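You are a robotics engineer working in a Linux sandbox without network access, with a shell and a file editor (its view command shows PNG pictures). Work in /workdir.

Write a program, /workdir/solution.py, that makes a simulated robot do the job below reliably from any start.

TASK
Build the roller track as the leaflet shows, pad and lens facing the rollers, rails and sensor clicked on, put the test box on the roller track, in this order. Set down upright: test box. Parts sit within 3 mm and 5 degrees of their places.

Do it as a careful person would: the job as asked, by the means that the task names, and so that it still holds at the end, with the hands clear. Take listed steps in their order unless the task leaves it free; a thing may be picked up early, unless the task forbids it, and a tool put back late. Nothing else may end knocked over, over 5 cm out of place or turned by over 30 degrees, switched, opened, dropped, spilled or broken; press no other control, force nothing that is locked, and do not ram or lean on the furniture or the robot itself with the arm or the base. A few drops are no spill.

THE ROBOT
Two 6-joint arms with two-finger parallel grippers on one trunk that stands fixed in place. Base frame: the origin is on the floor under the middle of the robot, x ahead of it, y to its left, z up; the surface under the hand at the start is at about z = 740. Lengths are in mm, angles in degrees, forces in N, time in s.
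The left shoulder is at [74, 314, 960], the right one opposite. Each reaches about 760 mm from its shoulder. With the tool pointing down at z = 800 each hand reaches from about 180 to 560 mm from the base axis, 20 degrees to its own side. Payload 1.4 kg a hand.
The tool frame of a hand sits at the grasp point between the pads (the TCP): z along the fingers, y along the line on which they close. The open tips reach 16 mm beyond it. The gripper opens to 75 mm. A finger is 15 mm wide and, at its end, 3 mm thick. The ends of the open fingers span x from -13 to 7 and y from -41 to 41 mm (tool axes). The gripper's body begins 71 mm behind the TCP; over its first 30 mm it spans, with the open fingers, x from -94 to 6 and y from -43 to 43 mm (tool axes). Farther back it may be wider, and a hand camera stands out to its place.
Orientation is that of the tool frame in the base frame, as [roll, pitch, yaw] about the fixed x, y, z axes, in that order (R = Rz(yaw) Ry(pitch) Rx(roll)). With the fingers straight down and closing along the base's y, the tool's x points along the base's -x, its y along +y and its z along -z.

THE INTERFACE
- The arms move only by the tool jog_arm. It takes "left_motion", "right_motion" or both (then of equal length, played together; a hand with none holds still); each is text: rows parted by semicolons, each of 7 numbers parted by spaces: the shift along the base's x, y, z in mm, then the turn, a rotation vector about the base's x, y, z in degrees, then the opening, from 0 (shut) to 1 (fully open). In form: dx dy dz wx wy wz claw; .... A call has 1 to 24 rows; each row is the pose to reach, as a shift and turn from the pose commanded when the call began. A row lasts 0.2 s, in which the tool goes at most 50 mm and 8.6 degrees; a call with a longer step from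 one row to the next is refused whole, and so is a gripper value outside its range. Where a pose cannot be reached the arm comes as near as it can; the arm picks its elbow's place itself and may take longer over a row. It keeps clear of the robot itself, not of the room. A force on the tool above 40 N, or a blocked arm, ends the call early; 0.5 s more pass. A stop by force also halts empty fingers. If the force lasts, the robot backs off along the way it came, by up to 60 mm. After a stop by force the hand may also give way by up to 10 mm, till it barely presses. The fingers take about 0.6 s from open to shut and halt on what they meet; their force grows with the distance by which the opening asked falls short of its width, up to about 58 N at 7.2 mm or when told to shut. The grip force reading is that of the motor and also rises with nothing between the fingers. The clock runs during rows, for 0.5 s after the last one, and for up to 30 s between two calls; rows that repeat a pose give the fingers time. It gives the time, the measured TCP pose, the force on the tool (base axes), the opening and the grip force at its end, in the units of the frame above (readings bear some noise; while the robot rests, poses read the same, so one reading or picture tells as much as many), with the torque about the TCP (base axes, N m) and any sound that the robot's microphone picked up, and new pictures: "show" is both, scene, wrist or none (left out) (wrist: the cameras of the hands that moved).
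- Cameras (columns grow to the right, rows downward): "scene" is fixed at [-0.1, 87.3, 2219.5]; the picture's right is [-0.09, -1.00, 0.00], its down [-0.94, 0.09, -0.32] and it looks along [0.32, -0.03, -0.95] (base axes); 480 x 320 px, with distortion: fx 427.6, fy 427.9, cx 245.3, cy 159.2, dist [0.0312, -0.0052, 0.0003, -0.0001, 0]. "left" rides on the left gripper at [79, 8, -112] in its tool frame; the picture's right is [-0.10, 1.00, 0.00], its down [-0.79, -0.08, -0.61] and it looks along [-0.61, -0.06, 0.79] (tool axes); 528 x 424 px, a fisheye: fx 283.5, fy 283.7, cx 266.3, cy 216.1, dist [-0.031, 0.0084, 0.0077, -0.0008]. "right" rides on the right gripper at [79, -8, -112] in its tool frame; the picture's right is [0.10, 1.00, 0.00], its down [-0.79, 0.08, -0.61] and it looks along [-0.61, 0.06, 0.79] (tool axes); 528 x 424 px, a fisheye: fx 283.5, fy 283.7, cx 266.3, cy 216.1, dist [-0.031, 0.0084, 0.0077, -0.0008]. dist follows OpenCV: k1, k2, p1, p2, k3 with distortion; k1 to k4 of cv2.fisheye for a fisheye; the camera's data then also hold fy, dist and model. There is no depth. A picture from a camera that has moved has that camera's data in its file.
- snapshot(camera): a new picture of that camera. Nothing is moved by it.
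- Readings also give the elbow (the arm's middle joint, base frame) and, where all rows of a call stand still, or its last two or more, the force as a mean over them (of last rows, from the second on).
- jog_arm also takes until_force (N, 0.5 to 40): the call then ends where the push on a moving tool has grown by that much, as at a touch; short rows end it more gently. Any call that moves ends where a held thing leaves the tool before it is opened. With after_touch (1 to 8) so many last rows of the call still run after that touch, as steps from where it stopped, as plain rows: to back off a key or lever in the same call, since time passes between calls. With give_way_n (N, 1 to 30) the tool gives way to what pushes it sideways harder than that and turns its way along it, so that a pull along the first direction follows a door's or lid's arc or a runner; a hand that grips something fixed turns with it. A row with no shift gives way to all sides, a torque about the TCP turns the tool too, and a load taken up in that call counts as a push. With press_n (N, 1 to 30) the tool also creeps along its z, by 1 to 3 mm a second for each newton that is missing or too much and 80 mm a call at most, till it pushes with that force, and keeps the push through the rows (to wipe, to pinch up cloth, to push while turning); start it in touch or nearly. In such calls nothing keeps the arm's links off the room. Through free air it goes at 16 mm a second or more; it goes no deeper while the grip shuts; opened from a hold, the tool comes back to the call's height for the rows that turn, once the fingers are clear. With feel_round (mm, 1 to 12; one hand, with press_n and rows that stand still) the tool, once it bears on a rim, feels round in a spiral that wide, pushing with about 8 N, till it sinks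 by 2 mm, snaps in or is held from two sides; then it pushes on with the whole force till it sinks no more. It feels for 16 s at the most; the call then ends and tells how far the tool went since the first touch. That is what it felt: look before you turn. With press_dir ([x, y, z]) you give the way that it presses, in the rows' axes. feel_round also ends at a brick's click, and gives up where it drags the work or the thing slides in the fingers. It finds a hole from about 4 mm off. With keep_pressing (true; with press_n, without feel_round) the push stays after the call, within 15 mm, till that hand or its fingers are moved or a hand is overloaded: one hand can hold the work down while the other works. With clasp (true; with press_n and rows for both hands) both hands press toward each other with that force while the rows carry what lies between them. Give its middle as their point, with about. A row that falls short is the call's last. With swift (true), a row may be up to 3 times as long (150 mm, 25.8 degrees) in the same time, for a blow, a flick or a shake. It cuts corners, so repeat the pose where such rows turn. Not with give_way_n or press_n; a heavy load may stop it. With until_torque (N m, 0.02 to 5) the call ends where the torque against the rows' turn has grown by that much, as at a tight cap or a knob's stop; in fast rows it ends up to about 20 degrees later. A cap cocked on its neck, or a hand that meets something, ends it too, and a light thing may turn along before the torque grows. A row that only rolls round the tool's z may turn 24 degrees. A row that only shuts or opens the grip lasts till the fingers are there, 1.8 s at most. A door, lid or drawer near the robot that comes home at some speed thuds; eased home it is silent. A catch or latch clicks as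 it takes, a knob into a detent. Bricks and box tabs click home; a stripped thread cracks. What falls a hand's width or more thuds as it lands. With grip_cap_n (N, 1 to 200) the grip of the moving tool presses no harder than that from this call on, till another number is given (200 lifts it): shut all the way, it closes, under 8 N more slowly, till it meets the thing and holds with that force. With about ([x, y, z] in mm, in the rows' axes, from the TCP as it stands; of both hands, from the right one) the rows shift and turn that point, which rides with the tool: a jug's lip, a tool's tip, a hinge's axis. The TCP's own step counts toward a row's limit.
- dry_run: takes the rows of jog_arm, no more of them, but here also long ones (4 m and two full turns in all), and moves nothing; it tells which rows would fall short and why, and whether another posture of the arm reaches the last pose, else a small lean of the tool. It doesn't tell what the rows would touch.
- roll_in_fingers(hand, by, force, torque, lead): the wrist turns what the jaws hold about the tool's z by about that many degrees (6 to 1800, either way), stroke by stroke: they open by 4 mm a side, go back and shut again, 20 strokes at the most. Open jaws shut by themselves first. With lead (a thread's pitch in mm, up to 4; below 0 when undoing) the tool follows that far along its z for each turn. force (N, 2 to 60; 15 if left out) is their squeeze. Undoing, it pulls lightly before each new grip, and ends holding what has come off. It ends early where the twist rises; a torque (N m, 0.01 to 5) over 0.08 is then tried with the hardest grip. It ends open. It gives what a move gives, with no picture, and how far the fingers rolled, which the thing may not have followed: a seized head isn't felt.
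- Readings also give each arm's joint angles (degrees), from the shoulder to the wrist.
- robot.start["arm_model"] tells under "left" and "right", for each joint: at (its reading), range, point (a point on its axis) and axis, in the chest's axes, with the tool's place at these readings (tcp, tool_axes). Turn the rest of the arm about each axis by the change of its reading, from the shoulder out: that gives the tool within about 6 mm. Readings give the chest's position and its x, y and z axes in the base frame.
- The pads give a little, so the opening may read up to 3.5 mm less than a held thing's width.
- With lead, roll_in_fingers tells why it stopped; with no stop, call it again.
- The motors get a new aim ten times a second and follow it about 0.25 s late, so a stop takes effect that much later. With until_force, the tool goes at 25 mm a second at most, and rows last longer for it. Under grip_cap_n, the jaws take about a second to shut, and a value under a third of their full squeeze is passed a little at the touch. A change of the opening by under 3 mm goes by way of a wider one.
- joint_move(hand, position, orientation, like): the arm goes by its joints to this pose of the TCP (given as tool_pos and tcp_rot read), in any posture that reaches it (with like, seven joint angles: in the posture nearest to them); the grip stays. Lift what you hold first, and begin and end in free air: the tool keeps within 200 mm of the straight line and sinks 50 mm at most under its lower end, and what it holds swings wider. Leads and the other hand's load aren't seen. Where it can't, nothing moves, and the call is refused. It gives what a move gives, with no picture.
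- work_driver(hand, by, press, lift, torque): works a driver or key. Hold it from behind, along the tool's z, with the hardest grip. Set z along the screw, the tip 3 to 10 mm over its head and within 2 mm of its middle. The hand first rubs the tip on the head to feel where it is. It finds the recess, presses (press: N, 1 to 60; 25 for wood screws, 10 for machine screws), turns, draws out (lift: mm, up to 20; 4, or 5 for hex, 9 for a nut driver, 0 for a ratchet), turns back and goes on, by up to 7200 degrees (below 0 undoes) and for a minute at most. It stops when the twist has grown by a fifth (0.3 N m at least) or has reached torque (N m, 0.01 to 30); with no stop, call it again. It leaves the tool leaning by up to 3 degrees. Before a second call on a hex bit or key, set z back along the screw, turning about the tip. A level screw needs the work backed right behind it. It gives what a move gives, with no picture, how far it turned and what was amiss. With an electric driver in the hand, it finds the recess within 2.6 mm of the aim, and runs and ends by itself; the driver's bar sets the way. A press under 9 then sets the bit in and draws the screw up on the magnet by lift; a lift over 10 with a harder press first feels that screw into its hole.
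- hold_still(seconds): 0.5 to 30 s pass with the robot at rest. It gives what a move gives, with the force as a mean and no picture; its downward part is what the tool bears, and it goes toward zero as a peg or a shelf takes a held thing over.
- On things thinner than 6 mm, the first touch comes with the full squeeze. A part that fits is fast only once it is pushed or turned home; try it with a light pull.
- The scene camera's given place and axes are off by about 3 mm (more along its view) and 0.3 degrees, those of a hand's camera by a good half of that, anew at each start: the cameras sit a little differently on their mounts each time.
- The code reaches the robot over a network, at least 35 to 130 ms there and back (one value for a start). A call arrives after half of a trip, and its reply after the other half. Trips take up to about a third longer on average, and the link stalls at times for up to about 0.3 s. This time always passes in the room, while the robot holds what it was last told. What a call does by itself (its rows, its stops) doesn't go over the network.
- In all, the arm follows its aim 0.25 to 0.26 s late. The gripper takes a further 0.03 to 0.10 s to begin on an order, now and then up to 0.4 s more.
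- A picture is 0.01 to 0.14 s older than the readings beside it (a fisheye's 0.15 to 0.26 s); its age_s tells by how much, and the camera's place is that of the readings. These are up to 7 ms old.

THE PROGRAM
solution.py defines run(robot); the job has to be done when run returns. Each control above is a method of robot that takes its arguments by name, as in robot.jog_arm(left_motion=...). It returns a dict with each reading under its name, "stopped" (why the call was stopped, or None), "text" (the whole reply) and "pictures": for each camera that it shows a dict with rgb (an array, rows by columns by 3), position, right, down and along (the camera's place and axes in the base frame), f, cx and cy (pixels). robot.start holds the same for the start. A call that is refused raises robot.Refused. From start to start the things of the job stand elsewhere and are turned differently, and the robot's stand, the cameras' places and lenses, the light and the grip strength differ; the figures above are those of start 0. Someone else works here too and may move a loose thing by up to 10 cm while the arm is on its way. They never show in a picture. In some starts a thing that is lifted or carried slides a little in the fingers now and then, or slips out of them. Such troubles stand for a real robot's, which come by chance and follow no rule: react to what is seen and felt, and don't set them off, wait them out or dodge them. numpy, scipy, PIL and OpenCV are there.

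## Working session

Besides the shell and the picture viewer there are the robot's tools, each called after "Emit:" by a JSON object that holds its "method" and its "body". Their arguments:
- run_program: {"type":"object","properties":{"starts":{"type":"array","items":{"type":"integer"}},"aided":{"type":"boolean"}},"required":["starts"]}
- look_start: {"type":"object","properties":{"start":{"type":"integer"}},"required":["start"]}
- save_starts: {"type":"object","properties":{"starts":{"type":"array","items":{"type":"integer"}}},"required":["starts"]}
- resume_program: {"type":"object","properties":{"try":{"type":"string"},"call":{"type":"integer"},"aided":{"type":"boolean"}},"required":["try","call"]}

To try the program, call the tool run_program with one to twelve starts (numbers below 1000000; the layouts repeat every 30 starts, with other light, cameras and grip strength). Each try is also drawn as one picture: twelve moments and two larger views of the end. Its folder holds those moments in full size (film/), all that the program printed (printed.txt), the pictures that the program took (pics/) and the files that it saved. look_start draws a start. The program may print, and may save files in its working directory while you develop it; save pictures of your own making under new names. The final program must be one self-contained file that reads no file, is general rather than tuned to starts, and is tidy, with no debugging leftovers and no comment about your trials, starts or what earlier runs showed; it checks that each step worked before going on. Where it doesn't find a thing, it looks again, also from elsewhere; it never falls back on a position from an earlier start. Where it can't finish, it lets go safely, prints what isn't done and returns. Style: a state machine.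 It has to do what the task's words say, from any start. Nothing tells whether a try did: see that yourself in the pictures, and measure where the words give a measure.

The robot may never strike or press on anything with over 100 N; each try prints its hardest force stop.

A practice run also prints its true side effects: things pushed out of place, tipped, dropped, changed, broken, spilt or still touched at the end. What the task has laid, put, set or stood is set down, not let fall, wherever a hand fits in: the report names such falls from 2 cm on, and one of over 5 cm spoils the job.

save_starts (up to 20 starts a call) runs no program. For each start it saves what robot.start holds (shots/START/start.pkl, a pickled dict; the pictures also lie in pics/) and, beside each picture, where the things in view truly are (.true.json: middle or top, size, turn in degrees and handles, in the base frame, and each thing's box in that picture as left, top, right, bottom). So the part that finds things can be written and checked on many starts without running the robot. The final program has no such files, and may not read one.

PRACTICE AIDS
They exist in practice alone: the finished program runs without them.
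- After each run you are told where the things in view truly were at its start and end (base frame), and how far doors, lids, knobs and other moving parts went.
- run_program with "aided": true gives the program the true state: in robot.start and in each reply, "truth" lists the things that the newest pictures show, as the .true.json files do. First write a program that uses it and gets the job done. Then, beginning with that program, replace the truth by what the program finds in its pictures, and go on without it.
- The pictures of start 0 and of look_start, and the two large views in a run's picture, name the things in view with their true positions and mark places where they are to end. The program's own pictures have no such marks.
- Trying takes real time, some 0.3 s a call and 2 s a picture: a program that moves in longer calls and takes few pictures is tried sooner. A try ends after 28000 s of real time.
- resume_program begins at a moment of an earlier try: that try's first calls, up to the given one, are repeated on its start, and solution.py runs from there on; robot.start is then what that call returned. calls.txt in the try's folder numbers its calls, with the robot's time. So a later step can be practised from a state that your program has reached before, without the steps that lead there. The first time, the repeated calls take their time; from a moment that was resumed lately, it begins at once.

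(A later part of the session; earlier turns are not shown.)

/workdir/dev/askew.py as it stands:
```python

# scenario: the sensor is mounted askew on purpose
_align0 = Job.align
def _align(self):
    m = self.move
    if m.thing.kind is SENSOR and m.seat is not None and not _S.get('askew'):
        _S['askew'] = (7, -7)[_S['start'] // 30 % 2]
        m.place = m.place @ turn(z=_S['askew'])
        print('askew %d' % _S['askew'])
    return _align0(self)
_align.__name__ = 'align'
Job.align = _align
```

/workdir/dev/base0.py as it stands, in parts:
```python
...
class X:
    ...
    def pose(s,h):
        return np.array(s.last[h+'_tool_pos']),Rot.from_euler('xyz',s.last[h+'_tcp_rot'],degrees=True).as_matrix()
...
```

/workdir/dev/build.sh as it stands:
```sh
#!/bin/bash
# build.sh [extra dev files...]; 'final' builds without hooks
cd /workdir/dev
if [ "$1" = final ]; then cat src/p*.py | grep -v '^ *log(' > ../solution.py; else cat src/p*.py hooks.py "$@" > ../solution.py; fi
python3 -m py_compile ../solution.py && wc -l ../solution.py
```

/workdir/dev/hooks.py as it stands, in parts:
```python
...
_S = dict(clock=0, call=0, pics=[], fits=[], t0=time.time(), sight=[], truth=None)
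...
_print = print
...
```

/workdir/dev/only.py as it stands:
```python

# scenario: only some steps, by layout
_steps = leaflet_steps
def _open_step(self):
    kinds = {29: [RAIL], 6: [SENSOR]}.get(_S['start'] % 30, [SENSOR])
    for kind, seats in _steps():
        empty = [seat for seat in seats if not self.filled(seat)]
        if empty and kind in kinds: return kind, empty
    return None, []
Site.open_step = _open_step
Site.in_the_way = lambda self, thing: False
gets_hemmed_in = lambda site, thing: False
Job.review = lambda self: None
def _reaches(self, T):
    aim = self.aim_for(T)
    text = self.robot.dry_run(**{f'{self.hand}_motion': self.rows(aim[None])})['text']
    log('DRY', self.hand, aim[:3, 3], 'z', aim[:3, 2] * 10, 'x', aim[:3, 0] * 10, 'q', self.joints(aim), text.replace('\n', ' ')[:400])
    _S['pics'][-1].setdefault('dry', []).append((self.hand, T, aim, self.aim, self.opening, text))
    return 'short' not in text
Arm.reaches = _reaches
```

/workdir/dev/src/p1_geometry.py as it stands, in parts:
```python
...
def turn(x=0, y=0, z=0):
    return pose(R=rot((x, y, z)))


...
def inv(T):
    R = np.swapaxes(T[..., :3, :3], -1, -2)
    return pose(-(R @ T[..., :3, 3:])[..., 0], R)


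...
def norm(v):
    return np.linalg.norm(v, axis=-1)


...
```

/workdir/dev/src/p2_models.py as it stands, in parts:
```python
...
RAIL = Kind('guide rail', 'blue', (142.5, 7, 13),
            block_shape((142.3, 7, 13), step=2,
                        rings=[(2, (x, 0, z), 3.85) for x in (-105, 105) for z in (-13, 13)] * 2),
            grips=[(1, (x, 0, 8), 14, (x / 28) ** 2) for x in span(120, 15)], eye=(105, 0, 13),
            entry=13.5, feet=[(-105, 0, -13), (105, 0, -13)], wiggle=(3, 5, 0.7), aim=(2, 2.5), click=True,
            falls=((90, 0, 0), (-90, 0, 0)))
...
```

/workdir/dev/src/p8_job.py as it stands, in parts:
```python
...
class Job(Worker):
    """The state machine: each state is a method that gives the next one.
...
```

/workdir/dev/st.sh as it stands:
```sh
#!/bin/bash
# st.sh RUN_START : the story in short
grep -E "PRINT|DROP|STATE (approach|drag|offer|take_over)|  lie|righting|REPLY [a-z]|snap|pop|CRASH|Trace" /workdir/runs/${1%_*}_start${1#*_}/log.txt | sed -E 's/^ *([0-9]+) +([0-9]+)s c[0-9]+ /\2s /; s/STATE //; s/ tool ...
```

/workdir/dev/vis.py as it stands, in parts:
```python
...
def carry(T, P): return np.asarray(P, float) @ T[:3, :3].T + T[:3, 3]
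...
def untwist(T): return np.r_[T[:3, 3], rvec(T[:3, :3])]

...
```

```bash
cd /workdir/dev && sed -e 's/kinds = .*/kinds = [RAIL]/' -e '/^def _reaches/,$d' only.py > rails.py && cat >> rails.py <<'E'
_align0 = Job.align
def _align(self):
    m = self.move
    if m.thing.kind is RAIL and m.seat is not None and _S['start'] // 30 % 2 and not getattr(m.thing, 'forced', 0):
        m.thing.forced = 9 if m.seat[1, 3] > 0 else -7
        place = m.rest @ turn(x=m.thing.forced * -np.sign(m.rest[0, 1]) * -1)
        m.place = pose((carry(m.rest, RAIL.feet) - carry(place, RAIL.feet)).mean(0)) @ place; m.forced = True
    return _align0(self)
_align.__name__ = 'align'
Job.align = _align
_pins0 = Job.find_pins
def _pins(self):
    s = _pins0(self)
    return self.click_home if getattr(self.move, 'forced', 0) else s
_pins.__name__ = 'find_pins'
Job.find_pins = _pins
_judge0 = Job.judge
def _judge(self):
    m = self.move
    if m.seat is not None:
        t = min((t for t in _S['pics'][-1]['truth'] if t['name'] == 'guide rail'), key=lambda t: norm(t['centre'] - m.rest[:3, 3]))
        _print('rail planned %.0f seen %.1f true %s clicked %s' % (untwist(inv(m.rest) @ m.place)[3], untwist(inv(m.rest) @ m.thing.T)[3], t['tilt'], self.arm.clicked))
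    return _judge0(self)
_judge.__name__ = 'judge'
Job.judge = _judge
E
./build.sh rails.py
```

```text
2641 ../solution.py
```

Emit:
{"method": "run_program", "body": {"starts": [36002,36010,36000,36031,36040], "aided": true}}

```text
start 36002: the program ran to its end; ended at 138 s after 89 calls; force stops 0; side effects: none; picture: runs/041_start36002/film.png
truly, at the start (base frame, mm): track roller middle [375.0, 442.0, 766.0], turned 173.0 degrees; track roller middle [417.0, 437.0, 766.0], turned 173.0 degrees; track roller middle [500.0, 427.0, 766.0], turned 173.0 degrees; track roller middle [542.0, 422.0, 766.0], turned 173.0 degrees; track roller middle [584.0, 417.0, 766.0], turned 173.0 degrees; brake roller middle [458.0, 432.0, 766.0], turned 173.0 degrees; track roller middle [625.0, 412.0, 766.0], turned 173.0 degrees; end stop middle [754.0, -204.0, 771.0], turned -119.0 degrees; guide rail middle [347.0, 89.0, 753.0], turned -95.0 degrees; guide rail middle [437.0, 109.0, 753.0], turned -89.0 degrees; photo sensor middle [548.0, -211.0, 765.0], turned 97.0 degrees; test box middle [416.0, -203.0, 775.0], turned -104.0 degrees; roller track top [555.0, 109.0, 796.0], turned -90.0 degrees; roller cradle middle [499.0, 427.0, 754.0], turned -97.0 degrees
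truly, at the end (base frame, mm): track roller middle [375.0, 442.0, 766.0], turned 173.0 degrees; track roller middle [417.0, 437.0, 766.0], turned 173.0 degrees; track roller middle [500.0, 427.0, 766.0], turned 173.0 degrees; track roller middle [542.0, 422.0, 766.0], turned 173.0 degrees; track roller middle [584.0, 417.0, 766.0], turned 173.0 degrees; brake roller middle [458.0, 432.0, 766.0], turned 173.0 degrees; track roller middle [625.0, 412.0, 766.0], turned 173.0 degrees; end stop middle [754.0, -204.0, 771.0], turned -119.0 degrees; guide rail middle [622.0, 109.0, 811.0], turned -90.0 degrees; guide rail middle [488.0, 109.0, 811.0], turned -90.0 degrees; photo sensor middle [548.0, -211.0, 765.0], turned 97.0 degrees; test box middle [416.0, -203.0, 775.0], turned -104.0 degrees; roller track top [555.0, 109.0, 796.0], turned -90.0 degrees; roller cradle middle [499.0, 427.0, 754.0], turned -97.0 degrees; leaflet middle [821.0, 227.0, 873.0], turned -93.0 degrees
rail planned 12 seen 0.5 true 0 clicked True
rail planned -0 seen -0.3 true 0 clicked True
Not done: track roller, track roller, track roller, track roller, track roller, track roller, brake roller, en

start 36010: the program ran to its end; ended at 149 s after 92 calls; force stops 0; side effects: none; picture: runs/041_start36010/film.png
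truly, at the start (base frame, mm): track roller middle [395.0, 388.0, 766.0], turned -158.0 degrees; track roller middle [434.0, 403.0, 766.0], turned -158.0 degrees; track roller middle [512.0, 435.0, 766.0], turned -158.0 degrees; track roller middle [551.0, 450.0, 766.0], turned -158.0 degrees; track roller middle [590.0, 466.0, 766.0], turned -158.0 degrees; brake roller middle [473.0, 419.0, 766.0], turned -158.0 degrees; track roller middle [629.0, 481.0, 766.0], turned -158.0 degrees; end stop middle [463.0, -184.0, 771.0], turned 16.0 degrees; guide rail middle [305.0, -14.0, 753.0], turned -92.0 degrees; guide rail middle [369.0, 80.0, 753.0], turned -92.0 degrees; photo sensor middle [650.0, 37.0, 765.0], turned 175.0 degrees; test box middle [473.0, -366.0, 775.0], turned 163.0 degrees; roller track top [505.0, 109.0, 796.0], turned -90.0 degrees; roller cradle middle [511.0, 434.0, 754.0], turned -68.0 degrees
truly, at the end (base frame, mm): track roller middle [395.0, 388.0, 766.0], turned -158.0 degrees; track roller middle [434.0, 403.0, 766.0], turned -158.0 degrees; track roller middle [512.0, 435.0, 766.0], turned -158.0 degrees; track roller middle [551.0, 450.0, 766.0], turned -158.0 degrees; track roller middle [590.0, 466.0, 766.0], turned -158.0 degrees; brake roller middle [473.0, 419.0, 766.0], turned -158.0 degrees; track roller middle [629.0, 481.0, 766.0], turned -158.0 degrees; end stop middle [463.0, -184.0, 771.0], turned 16.0 degrees; guide rail middle [438.0, 109.0, 811.0], turned -90.0 degrees; guide rail middle [572.0, 109.0, 811.0], turned 90.0 degrees; photo sensor middle [650.0, 37.0, 765.0], turned 175.0 degrees; test box middle [473.0, -366.0, 775.0], turned 163.0 degrees; roller track top [505.0, 109.0, 796.0], turned -90.0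 degrees; roller cradle middle [511.0, 434.0, 754.0], turned -68.0 degrees; leaflet middle [831.0, 95.0, 873.0], turned -89.0 degrees
rail planned -4 seen 2.4 true 0 clicked True
rail planned 0 seen 0.7 true 0 clicked True
Not done: track roller, track roller, track roller, track roller, track roller, track roller, brake roller, en

start 36000: the program ran to its end; ended at 138 s after 97 calls; force stops 0; side effects: none; picture: runs/041_start36000/film.png
truly, at the start (base frame, mm): track roller middle [408.0, 396.0, 766.0], turned 180.0 degrees; track roller middle [450.0, 396.0, 766.0], turned 180.0 degrees; track roller middle [534.0, 396.0, 766.0], turned 180.0 degrees; track roller middle [576.0, 396.0, 766.0], turned 180.0 degrees; track roller middle [618.0, 396.0, 766.0], turned 180.0 degrees; brake roller middle [492.0, 396.0, 766.0], turned 180.0 degrees; track roller middle [660.0, 396.0, 766.0], turned 180.0 degrees; end stop middle [537.0, -377.0, 771.0], turned -88.0 degrees; guide rail middle [301.0, -61.0, 753.0], turned -100.0 degrees; guide rail middle [378.0, -21.0, 753.0], turned -85.0 degrees; photo sensor middle [531.0, -167.0, 765.0], turned -114.0 degrees; test box middle [373.0, -326.0, 775.0], turned -161.0 degrees; roller track top [505.0, 59.0, 796.0], turned -90.0 degrees; roller cradle middle [533.0, 396.0, 754.0], turned -90.0 degrees
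truly, at the end (base frame, mm): track roller middle [408.0, 396.0, 766.0], turned 180.0 degrees; track roller middle [450.0, 396.0, 766.0], turned 180.0 degrees; track roller middle [534.0, 396.0, 766.0], turned 180.0 degrees; track roller middle [576.0, 396.0, 766.0], turned 180.0 degrees; track roller middle [618.0, 396.0, 766.0], turned 180.0 degrees; brake roller middle [492.0, 396.0, 766.0], turned 180.0 degrees; track roller middle [660.0, 396.0, 766.0], turned 180.0 degrees; end stop middle [537.0, -377.0, 771.0], turned -88.0 degrees; guide rail middle [438.0, 59.0, 811.0], turned -90.0 degrees; guide rail middle [572.0, 59.0, 811.0], turned -90.0 degrees; photo sensor middle [531.0, -167.0, 765.0], turned -114.0 degrees; test box middle [373.0, -326.0, 775.0], turned -161.0 degrees; roller track top [505.0, 59.0, 796.0], turned -90.0 degrees; leaflet middle [721.0, -4.0, 873.0], turned -86.0 degrees; roller cradle middle [533.0, 396.0, 754.0], turned -90.0 degrees
rail planned 0 seen -1.0 true 0 clicked True
rail planned 0 seen 0.7 true 0 clicked True
Not done: track roller, track roller, track roller, track roller, track roller, track roller, brake roller, en

start 36031: the program ran to its end; ended at 160 s after 104 calls; force stops 0; side effects: none; picture: runs/041_start36031/film.png
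truly, at the start (base frame, mm): track roller middle [355.0, 254.0, 766.0], turned -153.0 degrees; track roller middle [392.0, 273.0, 766.0], turned -153.0 degrees; track roller middle [467.0, 311.0, 766.0], turned -153.0 degrees; track roller middle [504.0, 331.0, 766.0], turned -153.0 degrees; track roller middle [541.0, 350.0, 766.0], turned -153.0 degrees; brake roller middle [429.0, 292.0, 766.0], turned -153.0 degrees; track roller middle [579.0, 369.0, 766.0], turned -153.0 degrees; end stop middle [597.0, -441.0, 771.0], turned -118.0 degrees; guide rail middle [292.0, -12.0, 753.0], turned 103.0 degrees; guide rail middle [213.0, -123.0, 753.0], turned -90.0 degrees; photo sensor middle [317.0, -238.0, 765.0], turned -38.0 degrees; test box middle [345.0, -405.0, 775.0], turned 113.0 degrees; roller track top [455.0, -41.0, 796.0], turned -90.0 degrees; roller cradle middle [466.0, 311.0, 754.0], turned -63.0 degrees
truly, at the end (base frame, mm): track roller middle [355.0, 254.0, 766.0], turned -153.0 degrees; track roller middle [392.0, 273.0, 766.0], turned -153.0 degrees; track roller middle [467.0, 311.0, 766.0], turned -153.0 degrees; track roller middle [504.0, 331.0, 766.0], turned -153.0 degrees; track roller middle [541.0, 350.0, 766.0], turned -153.0 degrees; brake roller middle [429.0, 292.0, 766.0], turned -153.0 degrees; track roller middle [579.0, 369.0, 766.0], turned -153.0 degrees; end stop middle [597.0, -441.0, 771.0], turned -118.0 degrees; guide rail middle [522.0, -41.0, 811.0], turned 90.0 degrees; guide rail middle [388.0, -41.0, 811.0], turned -90.0 degrees; photo sensor middle [317.0, -238.0, 765.0], turned -38.0 degrees; test box middle [345.0, -405.0, 775.0], turned 113.0 degrees; roller track top [455.0, -41.0, 796.0], turned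 -90.0 degrees; leaflet middle [744.0, -113.0, 873.0], turned -102.0 degrees; roller cradle middle [466.0, 311.0, 754.0], turned -63.0 degrees
rail planned -9 seen -1.5 true 0 clicked True
rail planned 7 seen 0.7 true 0 clicked True
Not done: track roller, track roller, track roller, track roller, track roller, track roller, brake roller, en

start 36040: the program ran to its end; ended at 249 s after 149 calls; force stops 0; side effects: none; picture: runs/041_start36040/film.png
truly, at the start (base frame, mm): track roller middle [395.0, 388.0, 766.0], turned -158.0 degrees; track roller middle [434.0, 403.0, 766.0], turned -158.0 degrees; track roller middle [512.0, 435.0, 766.0], turned -158.0 degrees; track roller middle [551.0, 450.0, 766.0], turned -158.0 degrees; track roller middle [590.0, 466.0, 766.0], turned -158.0 degrees; brake roller middle [473.0, 419.0, 766.0], turned -158.0 degrees; track roller middle [629.0, 481.0, 766.0], turned -158.0 degrees; end stop middle [463.0, -184.0, 771.0], turned 16.0 degrees; guide rail middle [305.0, -14.0, 753.0], turned -92.0 degrees; guide rail middle [369.0, 80.0, 753.0], turned -92.0 degrees; photo sensor middle [650.0, 37.0, 765.0], turned 175.0 degrees; test box middle [473.0, -366.0, 775.0], turned 163.0 degrees; roller track top [505.0, 109.0, 796.0], turned -90.0 degrees; roller cradle middle [511.0, 434.0, 754.0], turned -68.0 degrees
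truly, at the end (base frame, mm): track roller middle [395.0, 388.0, 766.0], turned -158.0 degrees; track roller middle [434.0, 403.0, 766.0], turned -158.0 degrees; track roller middle [512.0, 435.0, 766.0], turned -158.0 degrees; track roller middle [551.0, 450.0, 766.0], turned -158.0 degrees; track roller middle [590.0, 466.0, 766.0], turned -158.0 degrees; brake roller middle [473.0, 419.0, 766.0], turned -158.0 degrees; track roller middle [629.0, 481.0, 766.0], turned -158.0 degrees; end stop middle [463.0, -184.0, 771.0], turned 16.0 degrees; guide rail middle [438.0, 109.0, 811.0], turned -90.0 degrees; guide rail middle [572.0, 109.0, 811.0], turned 90.0 degrees; photo sensor middle [650.0, 37.0, 765.0], turned 175.0 degrees; test box middle [473.0, -366.0, 775.0], turned 163.0 degrees; roller track top [505.0, 109.0, 796.0], turned -90.0 degrees; roller cradle middle [511.0, 434.0, 754.0], turned -68.0 degrees; leaflet middle [831.0, 95.0, 873.0], turned -89.0 degrees
find_pins: the rail does not find its pins
rail planned 9 seen 0.8 true 0 clicked True
rail planned 7 seen 1.4 true 0 clicked True
Not done: track roller, track roller, track roller, track roller, track roller, track roller, brake roller, en
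```

```bash
cd /workdir/dev && ./build.sh askew.py && diff <(cat keep/src_034/p*.py) <(cat src/p*.py)
```

```text
2615 ../solution.py
943a944,947
> BODY = Obstacles([(np.eye(4), ROBOT_SOLIDS, 1)])
> BODY_MARGIN = 17.0      # the controller does not let the gripper be aimed much nearer to the body than this
> 
> 
1154a1159
>         self.caution = 0.4 + 0.15 * len(site.shunned[hand]) ** 2
1185,1186c1190,1193
<             planned, read = strain(self.hand, np.array([way[0], displaced(way[0], -self.sightings.error(way[0]))]))
<             self.cost[t, g] += max(0, min(read, 150) - planned) + 25 * self.screened(way[2])
---
>             aims = displaced(way, -self.sightings.error(way[0]))
>             planned, aimed = strain(self.hand, np.array([way[0], aims[0]]))
>             lack = max(0, BODY_MARGIN - BODY.distances(carry(aims, balls[:, :3]), balls[:, 3]).min())
>             self.cost[t, g] += max(0, min(aimed, 150) - planned) + 25 * self.screened(way[2]) + self.caution * lack ** 2
1413c1420
<     options, obstacles, trunk = [], site.obstacles(wary=30), Obstacles([(np.eye(4), ROBOT_SOLIDS, 1)])
---
>     options, obstacles = [], site.obstacles(wary=30)
1425c1432
<                  + 20 * (trunk.distances(lines, 15).min(-1) < 0).sum(1)
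---
>                  + 20 * (BODY.distances(lines, 15).min(-1) < 0).sum(1)
1960c1967
<         spread = (3, lengthwise, 3, 2, 2, 2) if level(thing.T) else kind.stride / 3
---
>         spread = (3, lengthwise, 3, 2, 2, 12 if kind is SENSOR else 2) if level(thing.T) else kind.stride / 3
2442c2449,2450
<         if self.arms[move.hand].clicked if kind.click else placed:
---
>         askew = kind is SENSOR and abs(off[5]) > 3.4 + 0.2 * thing.misses     # it stays as it was when it clicked
>         if (self.arms[move.hand].clicked and not askew) if kind.click else placed:
```

Emit:
{"method": "run_program", "body": {"starts": [36006,36043,36020,36057], "aided": true}}

```text
start 36006: the program ran to its end; ended at 841 s after 585 calls; force stops 0; side effects: none; picture: runs/042_start36006/film.png
truly, at the start (base frame, mm): track roller middle [335.0, 168.0, 766.0], turned -162.0 degrees; track roller middle [375.0, 181.0, 766.0], turned -162.0 degrees; track roller middle [455.0, 206.0, 766.0], turned -162.0 degrees; track roller middle [495.0, 219.0, 766.0], turned -162.0 degrees; track roller middle [535.0, 232.0, 766.0], turned -162.0 degrees; brake roller middle [415.0, 193.0, 766.0], turned -162.0 degrees; track roller middle [575.0, 245.0, 766.0], turned -162.0 degrees; end stop middle [467.0, -105.0, 771.0], turned 3.0 degrees; guide rail middle [265.0, -432.0, 753.0], turned 88.0 degrees; guide rail middle [293.0, -97.0, 753.0], turned -98.0 degrees; photo sensor middle [594.0, -494.0, 765.0], turned -120.0 degrees; test box middle [493.0, -343.0, 775.0], turned 100.0 degrees; roller track top [455.0, -91.0, 796.0], turned -90.0 degrees; roller cradle middle [455.0, 206.0, 754.0], turned -72.0 degrees; leaflet middle [703.0, -196.0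, 873.0], turned -85.0 degrees
truly, at the end (base frame, mm): track roller middle [455.0, -217.0, 784.0], turned 90.0 degrees; track roller middle [453.0, -133.0, 784.0], turned -90.0 degrees; track roller middle [453.0, -91.0, 784.0], turned -90.0 degrees; track roller middle [455.0, -49.0, 784.0], turned -90.0 degrees; track roller middle [454.0, -7.0, 784.0], turned -90.0 degrees; brake roller middle [453.0, -175.0, 784.0], turned 90.0 degrees; track roller middle [453.0, 35.0, 784.0], turned -90.0 degrees; end stop middle [457.0, -250.0, 799.0], turned -90.0 degrees; guide rail middle [388.0, -91.0, 811.0], turned -90.0 degrees; guide rail middle [522.0, -91.0, 811.0], turned -90.0 degrees; photo sensor middle [555.0, -154.0, 823.0], turned -88.0 degrees; test box middle [454.0, -92.0, 831.0], turned -90.0 degrees; roller track top [455.0, -91.0, 796.0], turned -90.0 degrees
The end stop is not in its place.
askew 7
find_post: the sensor does not find its post
The photo sensor is not in its place.
The track is built and the test box is on it.

start 36043: the program ran to its end; ended at 637 s after 471 calls; force stops 0; side effects: none; picture: runs/042_start36043/film.png
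truly, at the start (base frame, mm): track roller middle [357.0, 261.0, 766.0], turned 176.0 degrees; track roller middle [399.0, 258.0, 766.0], turned 176.0 degrees; track roller middle [483.0, 253.0, 766.0], turned 176.0 degrees; track roller middle [525.0, 250.0, 766.0], turned 176.0 degrees; track roller middle [567.0, 247.0, 766.0], turned 176.0 degrees; brake roller middle [441.0, 256.0, 766.0], turned 176.0 degrees; track roller middle [609.0, 245.0, 766.0], turned 176.0 degrees; end stop middle [613.0, -371.0, 771.0], turned -32.0 degrees; guide rail middle [327.0, -83.0, 753.0], turned -93.0 degrees; guide rail middle [396.0, -123.0, 753.0], turned 84.0 degrees; photo sensor middle [589.0, -262.0, 765.0], turned 8.0 degrees; test box middle [413.0, -426.0, 775.0], turned -115.0 degrees; roller track top [505.0, -41.0, 796.0], turned -90.0 degrees; roller cradle middle [482.0, 253.0, 754.0], turned -94.0 degrees
truly, at the end (base frame, mm): track roller middle [504.0, -83.0, 784.0], turned -90.0 degrees; track roller middle [504.0, -41.0, 784.0], turned -90.0 degrees; track roller middle [505.0, 1.0, 784.0], turned -90.0 degrees; track roller middle [504.0, -167.0, 784.0], turned -90.0 degrees; track roller middle [504.0, 43.0, 784.0], turned -90.0 degrees; brake roller middle [503.0, -125.0, 784.0], turned -90.0 degrees; track roller middle [505.0, 85.0, 784.0], turned -90.0 degrees; end stop middle [505.0, -201.0, 799.0], turned -90.0 degrees; guide rail middle [572.0, -41.0, 811.0], turned 90.0 degrees; guide rail middle [438.0, -41.0, 811.0], turned 90.0 degrees; photo sensor middle [605.0, -104.0, 823.0], turned -89.0 degrees; test box middle [506.0, -42.0, 831.0], turned -90.0 degrees; roller track top [505.0, -41.0, 796.0], turned -90.0 degrees
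askew -7
The photo sensor is not in its place.
The track is built and the test box is on it.

start 36020: the program ran to its end; ended at 872 s after 591 calls; force stops 0; side effects: none; picture: runs/042_start36020/film.png
truly, at the start (base frame, mm): track roller middle [298.0, 452.0, 766.0], turned 155.0 degrees; track roller middle [336.0, 434.0, 766.0], turned 155.0 degrees; track roller middle [412.0, 398.0, 766.0], turned 155.0 degrees; track roller middle [450.0, 381.0, 766.0], turned 155.0 degrees; track roller middle [489.0, 363.0, 766.0], turned 155.0 degrees; brake roller middle [374.0, 416.0, 766.0], turned 155.0 degrees; track roller middle [527.0, 345.0, 766.0], turned 155.0 degrees; end stop middle [445.0, -366.0, 771.0], turned 127.0 degrees; guide rail middle [227.0, 69.0, 753.0], turned 92.0 degrees; guide rail middle [290.0, 92.0, 753.0], turned -100.0 degrees; photo sensor middle [262.0, -323.0, 765.0], turned 90.0 degrees; test box middle [433.0, -242.0, 775.0], turned 170.0 degrees; roller track top [455.0, 59.0, 796.0], turned -90.0 degrees; roller cradle middle [412.0, 399.0, 754.0], turned -115.0 degrees
truly, at the end (base frame, mm): track roller middle [454.0, -67.0, 784.0], turned -90.0 degrees; track roller middle [454.0, 17.0, 784.0], turned 90.0 degrees; track roller middle [454.0, 59.0, 784.0], turned 90.0 degrees; track roller middle [454.0, 101.0, 784.0], turned 90.0 degrees; track roller middle [454.0, 143.0, 784.0], turned 90.0 degrees; brake roller middle [455.0, -25.0, 784.0], turned 90.0 degrees; track roller middle [455.0, 185.0, 784.0], turned 90.0 degrees; end stop middle [456.0, -100.0, 799.0], turned -90.0 degrees; guide rail middle [388.0, 59.0, 811.0], turned 90.0 degrees; guide rail middle [522.0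, 59.0, 811.0], turned -90.0 degrees; photo sensor middle [555.0, -4.0, 823.0], turned -90.0 degrees; test box middle [455.0, 58.0, 831.0], turned -90.0 degrees; roller track top [455.0, 59.0, 796.0], turned -90.0 degrees; roller cradle middle [412.0, 398.0, 754.0], turned -115.0 degrees
bring: the grip is 0.1 mm wide, not 14
The guide rail is not in its place.
set_down: the right arm stopped: stopped in row 4 (right hand): the held thing left the tool; the commanded po
askew 7
The photo sensor is not in its place.
The track is built and the test box is on it.

start 36057: the program ran to its end; ended at 501 s after 386 calls; force stops 0; side effects: none; picture: runs/042_start36057/film.png
truly, at the start (base frame, mm): track roller middle [349.0, 332.0, 766.0], turned 152.0 degrees; track roller middle [387.0, 313.0, 766.0], turned 152.0 degrees; track roller middle [461.0, 274.0, 766.0], turned 152.0 degrees; track roller middle [498.0, 254.0, 766.0], turned 152.0 degrees; track roller middle [536.0, 235.0, 766.0], turned 152.0 degrees; brake roller middle [424.0, 293.0, 766.0], turned 152.0 degrees; track roller middle [573.0, 215.0, 766.0], turned 152.0 degrees; end stop middle [360.0, -401.0, 771.0], turned 159.0 degrees; guide rail middle [268.0, -74.0, 753.0], turned -94.0 degrees; guide rail middle [318.0, -68.0, 753.0], turned -93.0 degrees; photo sensor middle [367.0, -265.0, 765.0], turned 108.0 degrees; test box middle [507.0, -331.0, 775.0], turned 150.0 degrees; roller track top [455.0, -41.0, 796.0], turned -90.0 degrees; roller cradle middle [460.0, 274.0, 754.0], turned -118.0 degrees
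truly, at the end (base frame, mm): track roller middle [454.0, 1.0, 784.0], turned -90.0 degrees; track roller middle [454.0, -167.0, 784.0], turned -90.0 degrees; track roller middle [454.0, -83.0, 784.0], turned -90.0 degrees; track roller middle [455.0, -41.0, 784.0], turned 90.0 degrees; track roller middle [455.0, 43.0, 784.0], turned 90.0 degrees; brake roller middle [453.0, -125.0, 784.0], turned 90.0 degrees; track roller middle [455.0, 85.0, 784.0], turned 90.0 degrees; end stop middle [456.0, -200.0, 799.0], turned -90.0 degrees; guide rail middle [388.0, -41.0, 811.0], turned -90.0 degrees; guide rail middle [522.0, -41.0, 811.0], turned -90.0 degrees; photo sensor middle [555.0, -104.0, 823.0], turned -91.0 degrees; test box middle [455.0, -42.0, 831.0], turned -90.0 degrees; roller track top [455.0, -41.0, 796.0], turned -90.0 degrees
askew -7
The photo sensor is not in its place.
The track is built and the test box is on it.
```

```bash
cd /workdir/dev && X="roller" W=140 ./st.sh 042_36020; echo; X="roller" W=140 ./st.sh 042_36006 | tail -16; grep seated /workdir/runs/042_start36006/log.txt | tail -7 | tr -s ' '
```

```text
389s p49 approach guide rail left seat [290. 94.5 753.] [524. 61.3 811.]
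436s p54 heard: snap']
444s p55 approach guide rail left seat [227. 71.5 753.] [390. 61.7 811.]
460s p57 PRINT bring: the grip is 0.1 mm wide, not 14
477s p58 lie [-1. -0.1 0.] [270.6 84. 747.] 2.46 2.45
482s p58 righting 53.142353960032366
482s p58 approach guide rail left via [270.6 84. 747.] [300. 0. 950.]
508s p60 offer
519s p61 approach guide rail right via [300.4 1.2 947.6] [300.4 1.2 947.6]
537s p63 take_over
570s p65 lie [0. 0. 1.] [299.8 -43.9 753.] 2.45 2.35
571s p65 approach guide rail right seat [299.8 -43.9 753.] [390. 61.7 811.]
659s p73 PRINT The guide rail is not in its place.
665s p73 approach guide rail right via [389.9 62. 811.7] [257. 111.5 762.1]
710s p78 lie [-1. 0. 0.] [270.7 107.2 747.] 1.98 1.96
717s p78 righting 53.877255561042745
717s p78 approach guide rail left via [270.7 107.2 747.] [300. 0. 950.]
746s p80 offer
753s p81 approach guide rail right via [302. 1.7 948.9] [302. 1.7 948.9]
769s p83 take_over
789s p84 REPLY stopped in row 4 (right hand): the held thing left the tool; the commanded pose is now the measured one []
789s p84 PRINT set_down: the right arm stopped: stopped in row 4 (right hand): the held thing left the tool; the commanded pose is now the m
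808s p85 lie [0. 0. 1.] [309.5 13.2 753.] 2.43 2.33
808s p85 approach guide rail left seat [309.5 13.2 753.] [390. 61.7 811.]
859s p91 heard: snap']
867s p92 approach end stop right via [443.4 -369.4 771.] [357. -388.5 771.]
909s p96 approach end stop right seat [352.2 -388.4 771.] [456.5 -99.5 799.]
968s p103 approach photo sensor right seat [261.2 -327.6 765.] [556.8 -1.8 823.]
1005s p107 PRINT askew 7
1040s p113 heard: snap']
1052s p115 PRINT The photo sensor is not in its place.
1052s p115 approach photo sensor right seat [556.8 -1.7 823.1] [556.8 -1.8 823.]
1070s p117 heard: pop']
1096s p121 heard: snap']
1107s p123 approach test box right seat [434. -240.5 775.] [457. 61.5 831.]
1191s p134 PRINT The track is built and the test box is on it.

677s p80 approach end stop right seat [347.9 -430.7 771.] [454.6 -241.5 799.]
748s p89 PRINT The end stop is not in its place.
748s p89 approach end stop right seat [456.6 -241.6 800.9] [454.6 -241.5 799.]
794s p96 approach photo sensor right seat [609.2 -481.5 765.] [554.1 -143. 823.]
822s p100 PRINT askew 7
927s p118 PRINT find_post: the sensor does not find its post
953s p121 heard: snap']
956s p121 heard: pop']
970s p123 heard: snap']
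978s p124 PRINT The photo sensor is not in its place.
978s p124 approach photo sensor right seat [553.9 -143.8 823.1] [554.1 -143. 823.]
996s p127 heard: pop']
1022s p130 heard: snap']
1029s p131 approach test box right seat [463.8 -348.5 775.] [453.8 -80.5 831.]
1035s p132 approach test box right seat [498.7 -336. 775.] [453.8 -80.5 831.]
1109s p142 PRINT The track is built and the test box is on it.
 479 600s c306 p72 seated [-0.6 0. -2.1 -0.4 0.3 -0. ]
 537 677s c341 p80 seated [ 0.5 -0.1 -0.4 -0.4 0.1 -0.1]
 589 748s c378 p89 seated [ 0. 2. 1.9 0.8 -0.1 -0.4]
 622 794s c406 p96 seated [ 0.2 2. 0.1 0.4 -0.2 -0.3]
 747 978s c513 p124 seated [ 0.8 -0.1 0.1 -0.1 -0.7 5.8]
 781 1029s c543 p131 seated [ 0.3 0.5 -0.4 0.5 -0.7 0.2]
 832 1103s c582 p141 seated [-1.2 0.7 -0.5 -0. -0.1 0.2]
```

```bash
cd /workdir/dev && ./build.sh final && python3 lint.py; awk 'length>120' ../solution.py; grep -nE "log\(|traceback|pickle|open\(|truth|_S\[" ../solution.py; cp ../solution.py keep/solution_043.py; cp -r src keep/src_043
```

```text
2520 ../solution.py
unused local pattern_scores spectrum
undefined set()
1481:    light = np.log((view.smooth + 4) / (view.grey + 4))
```

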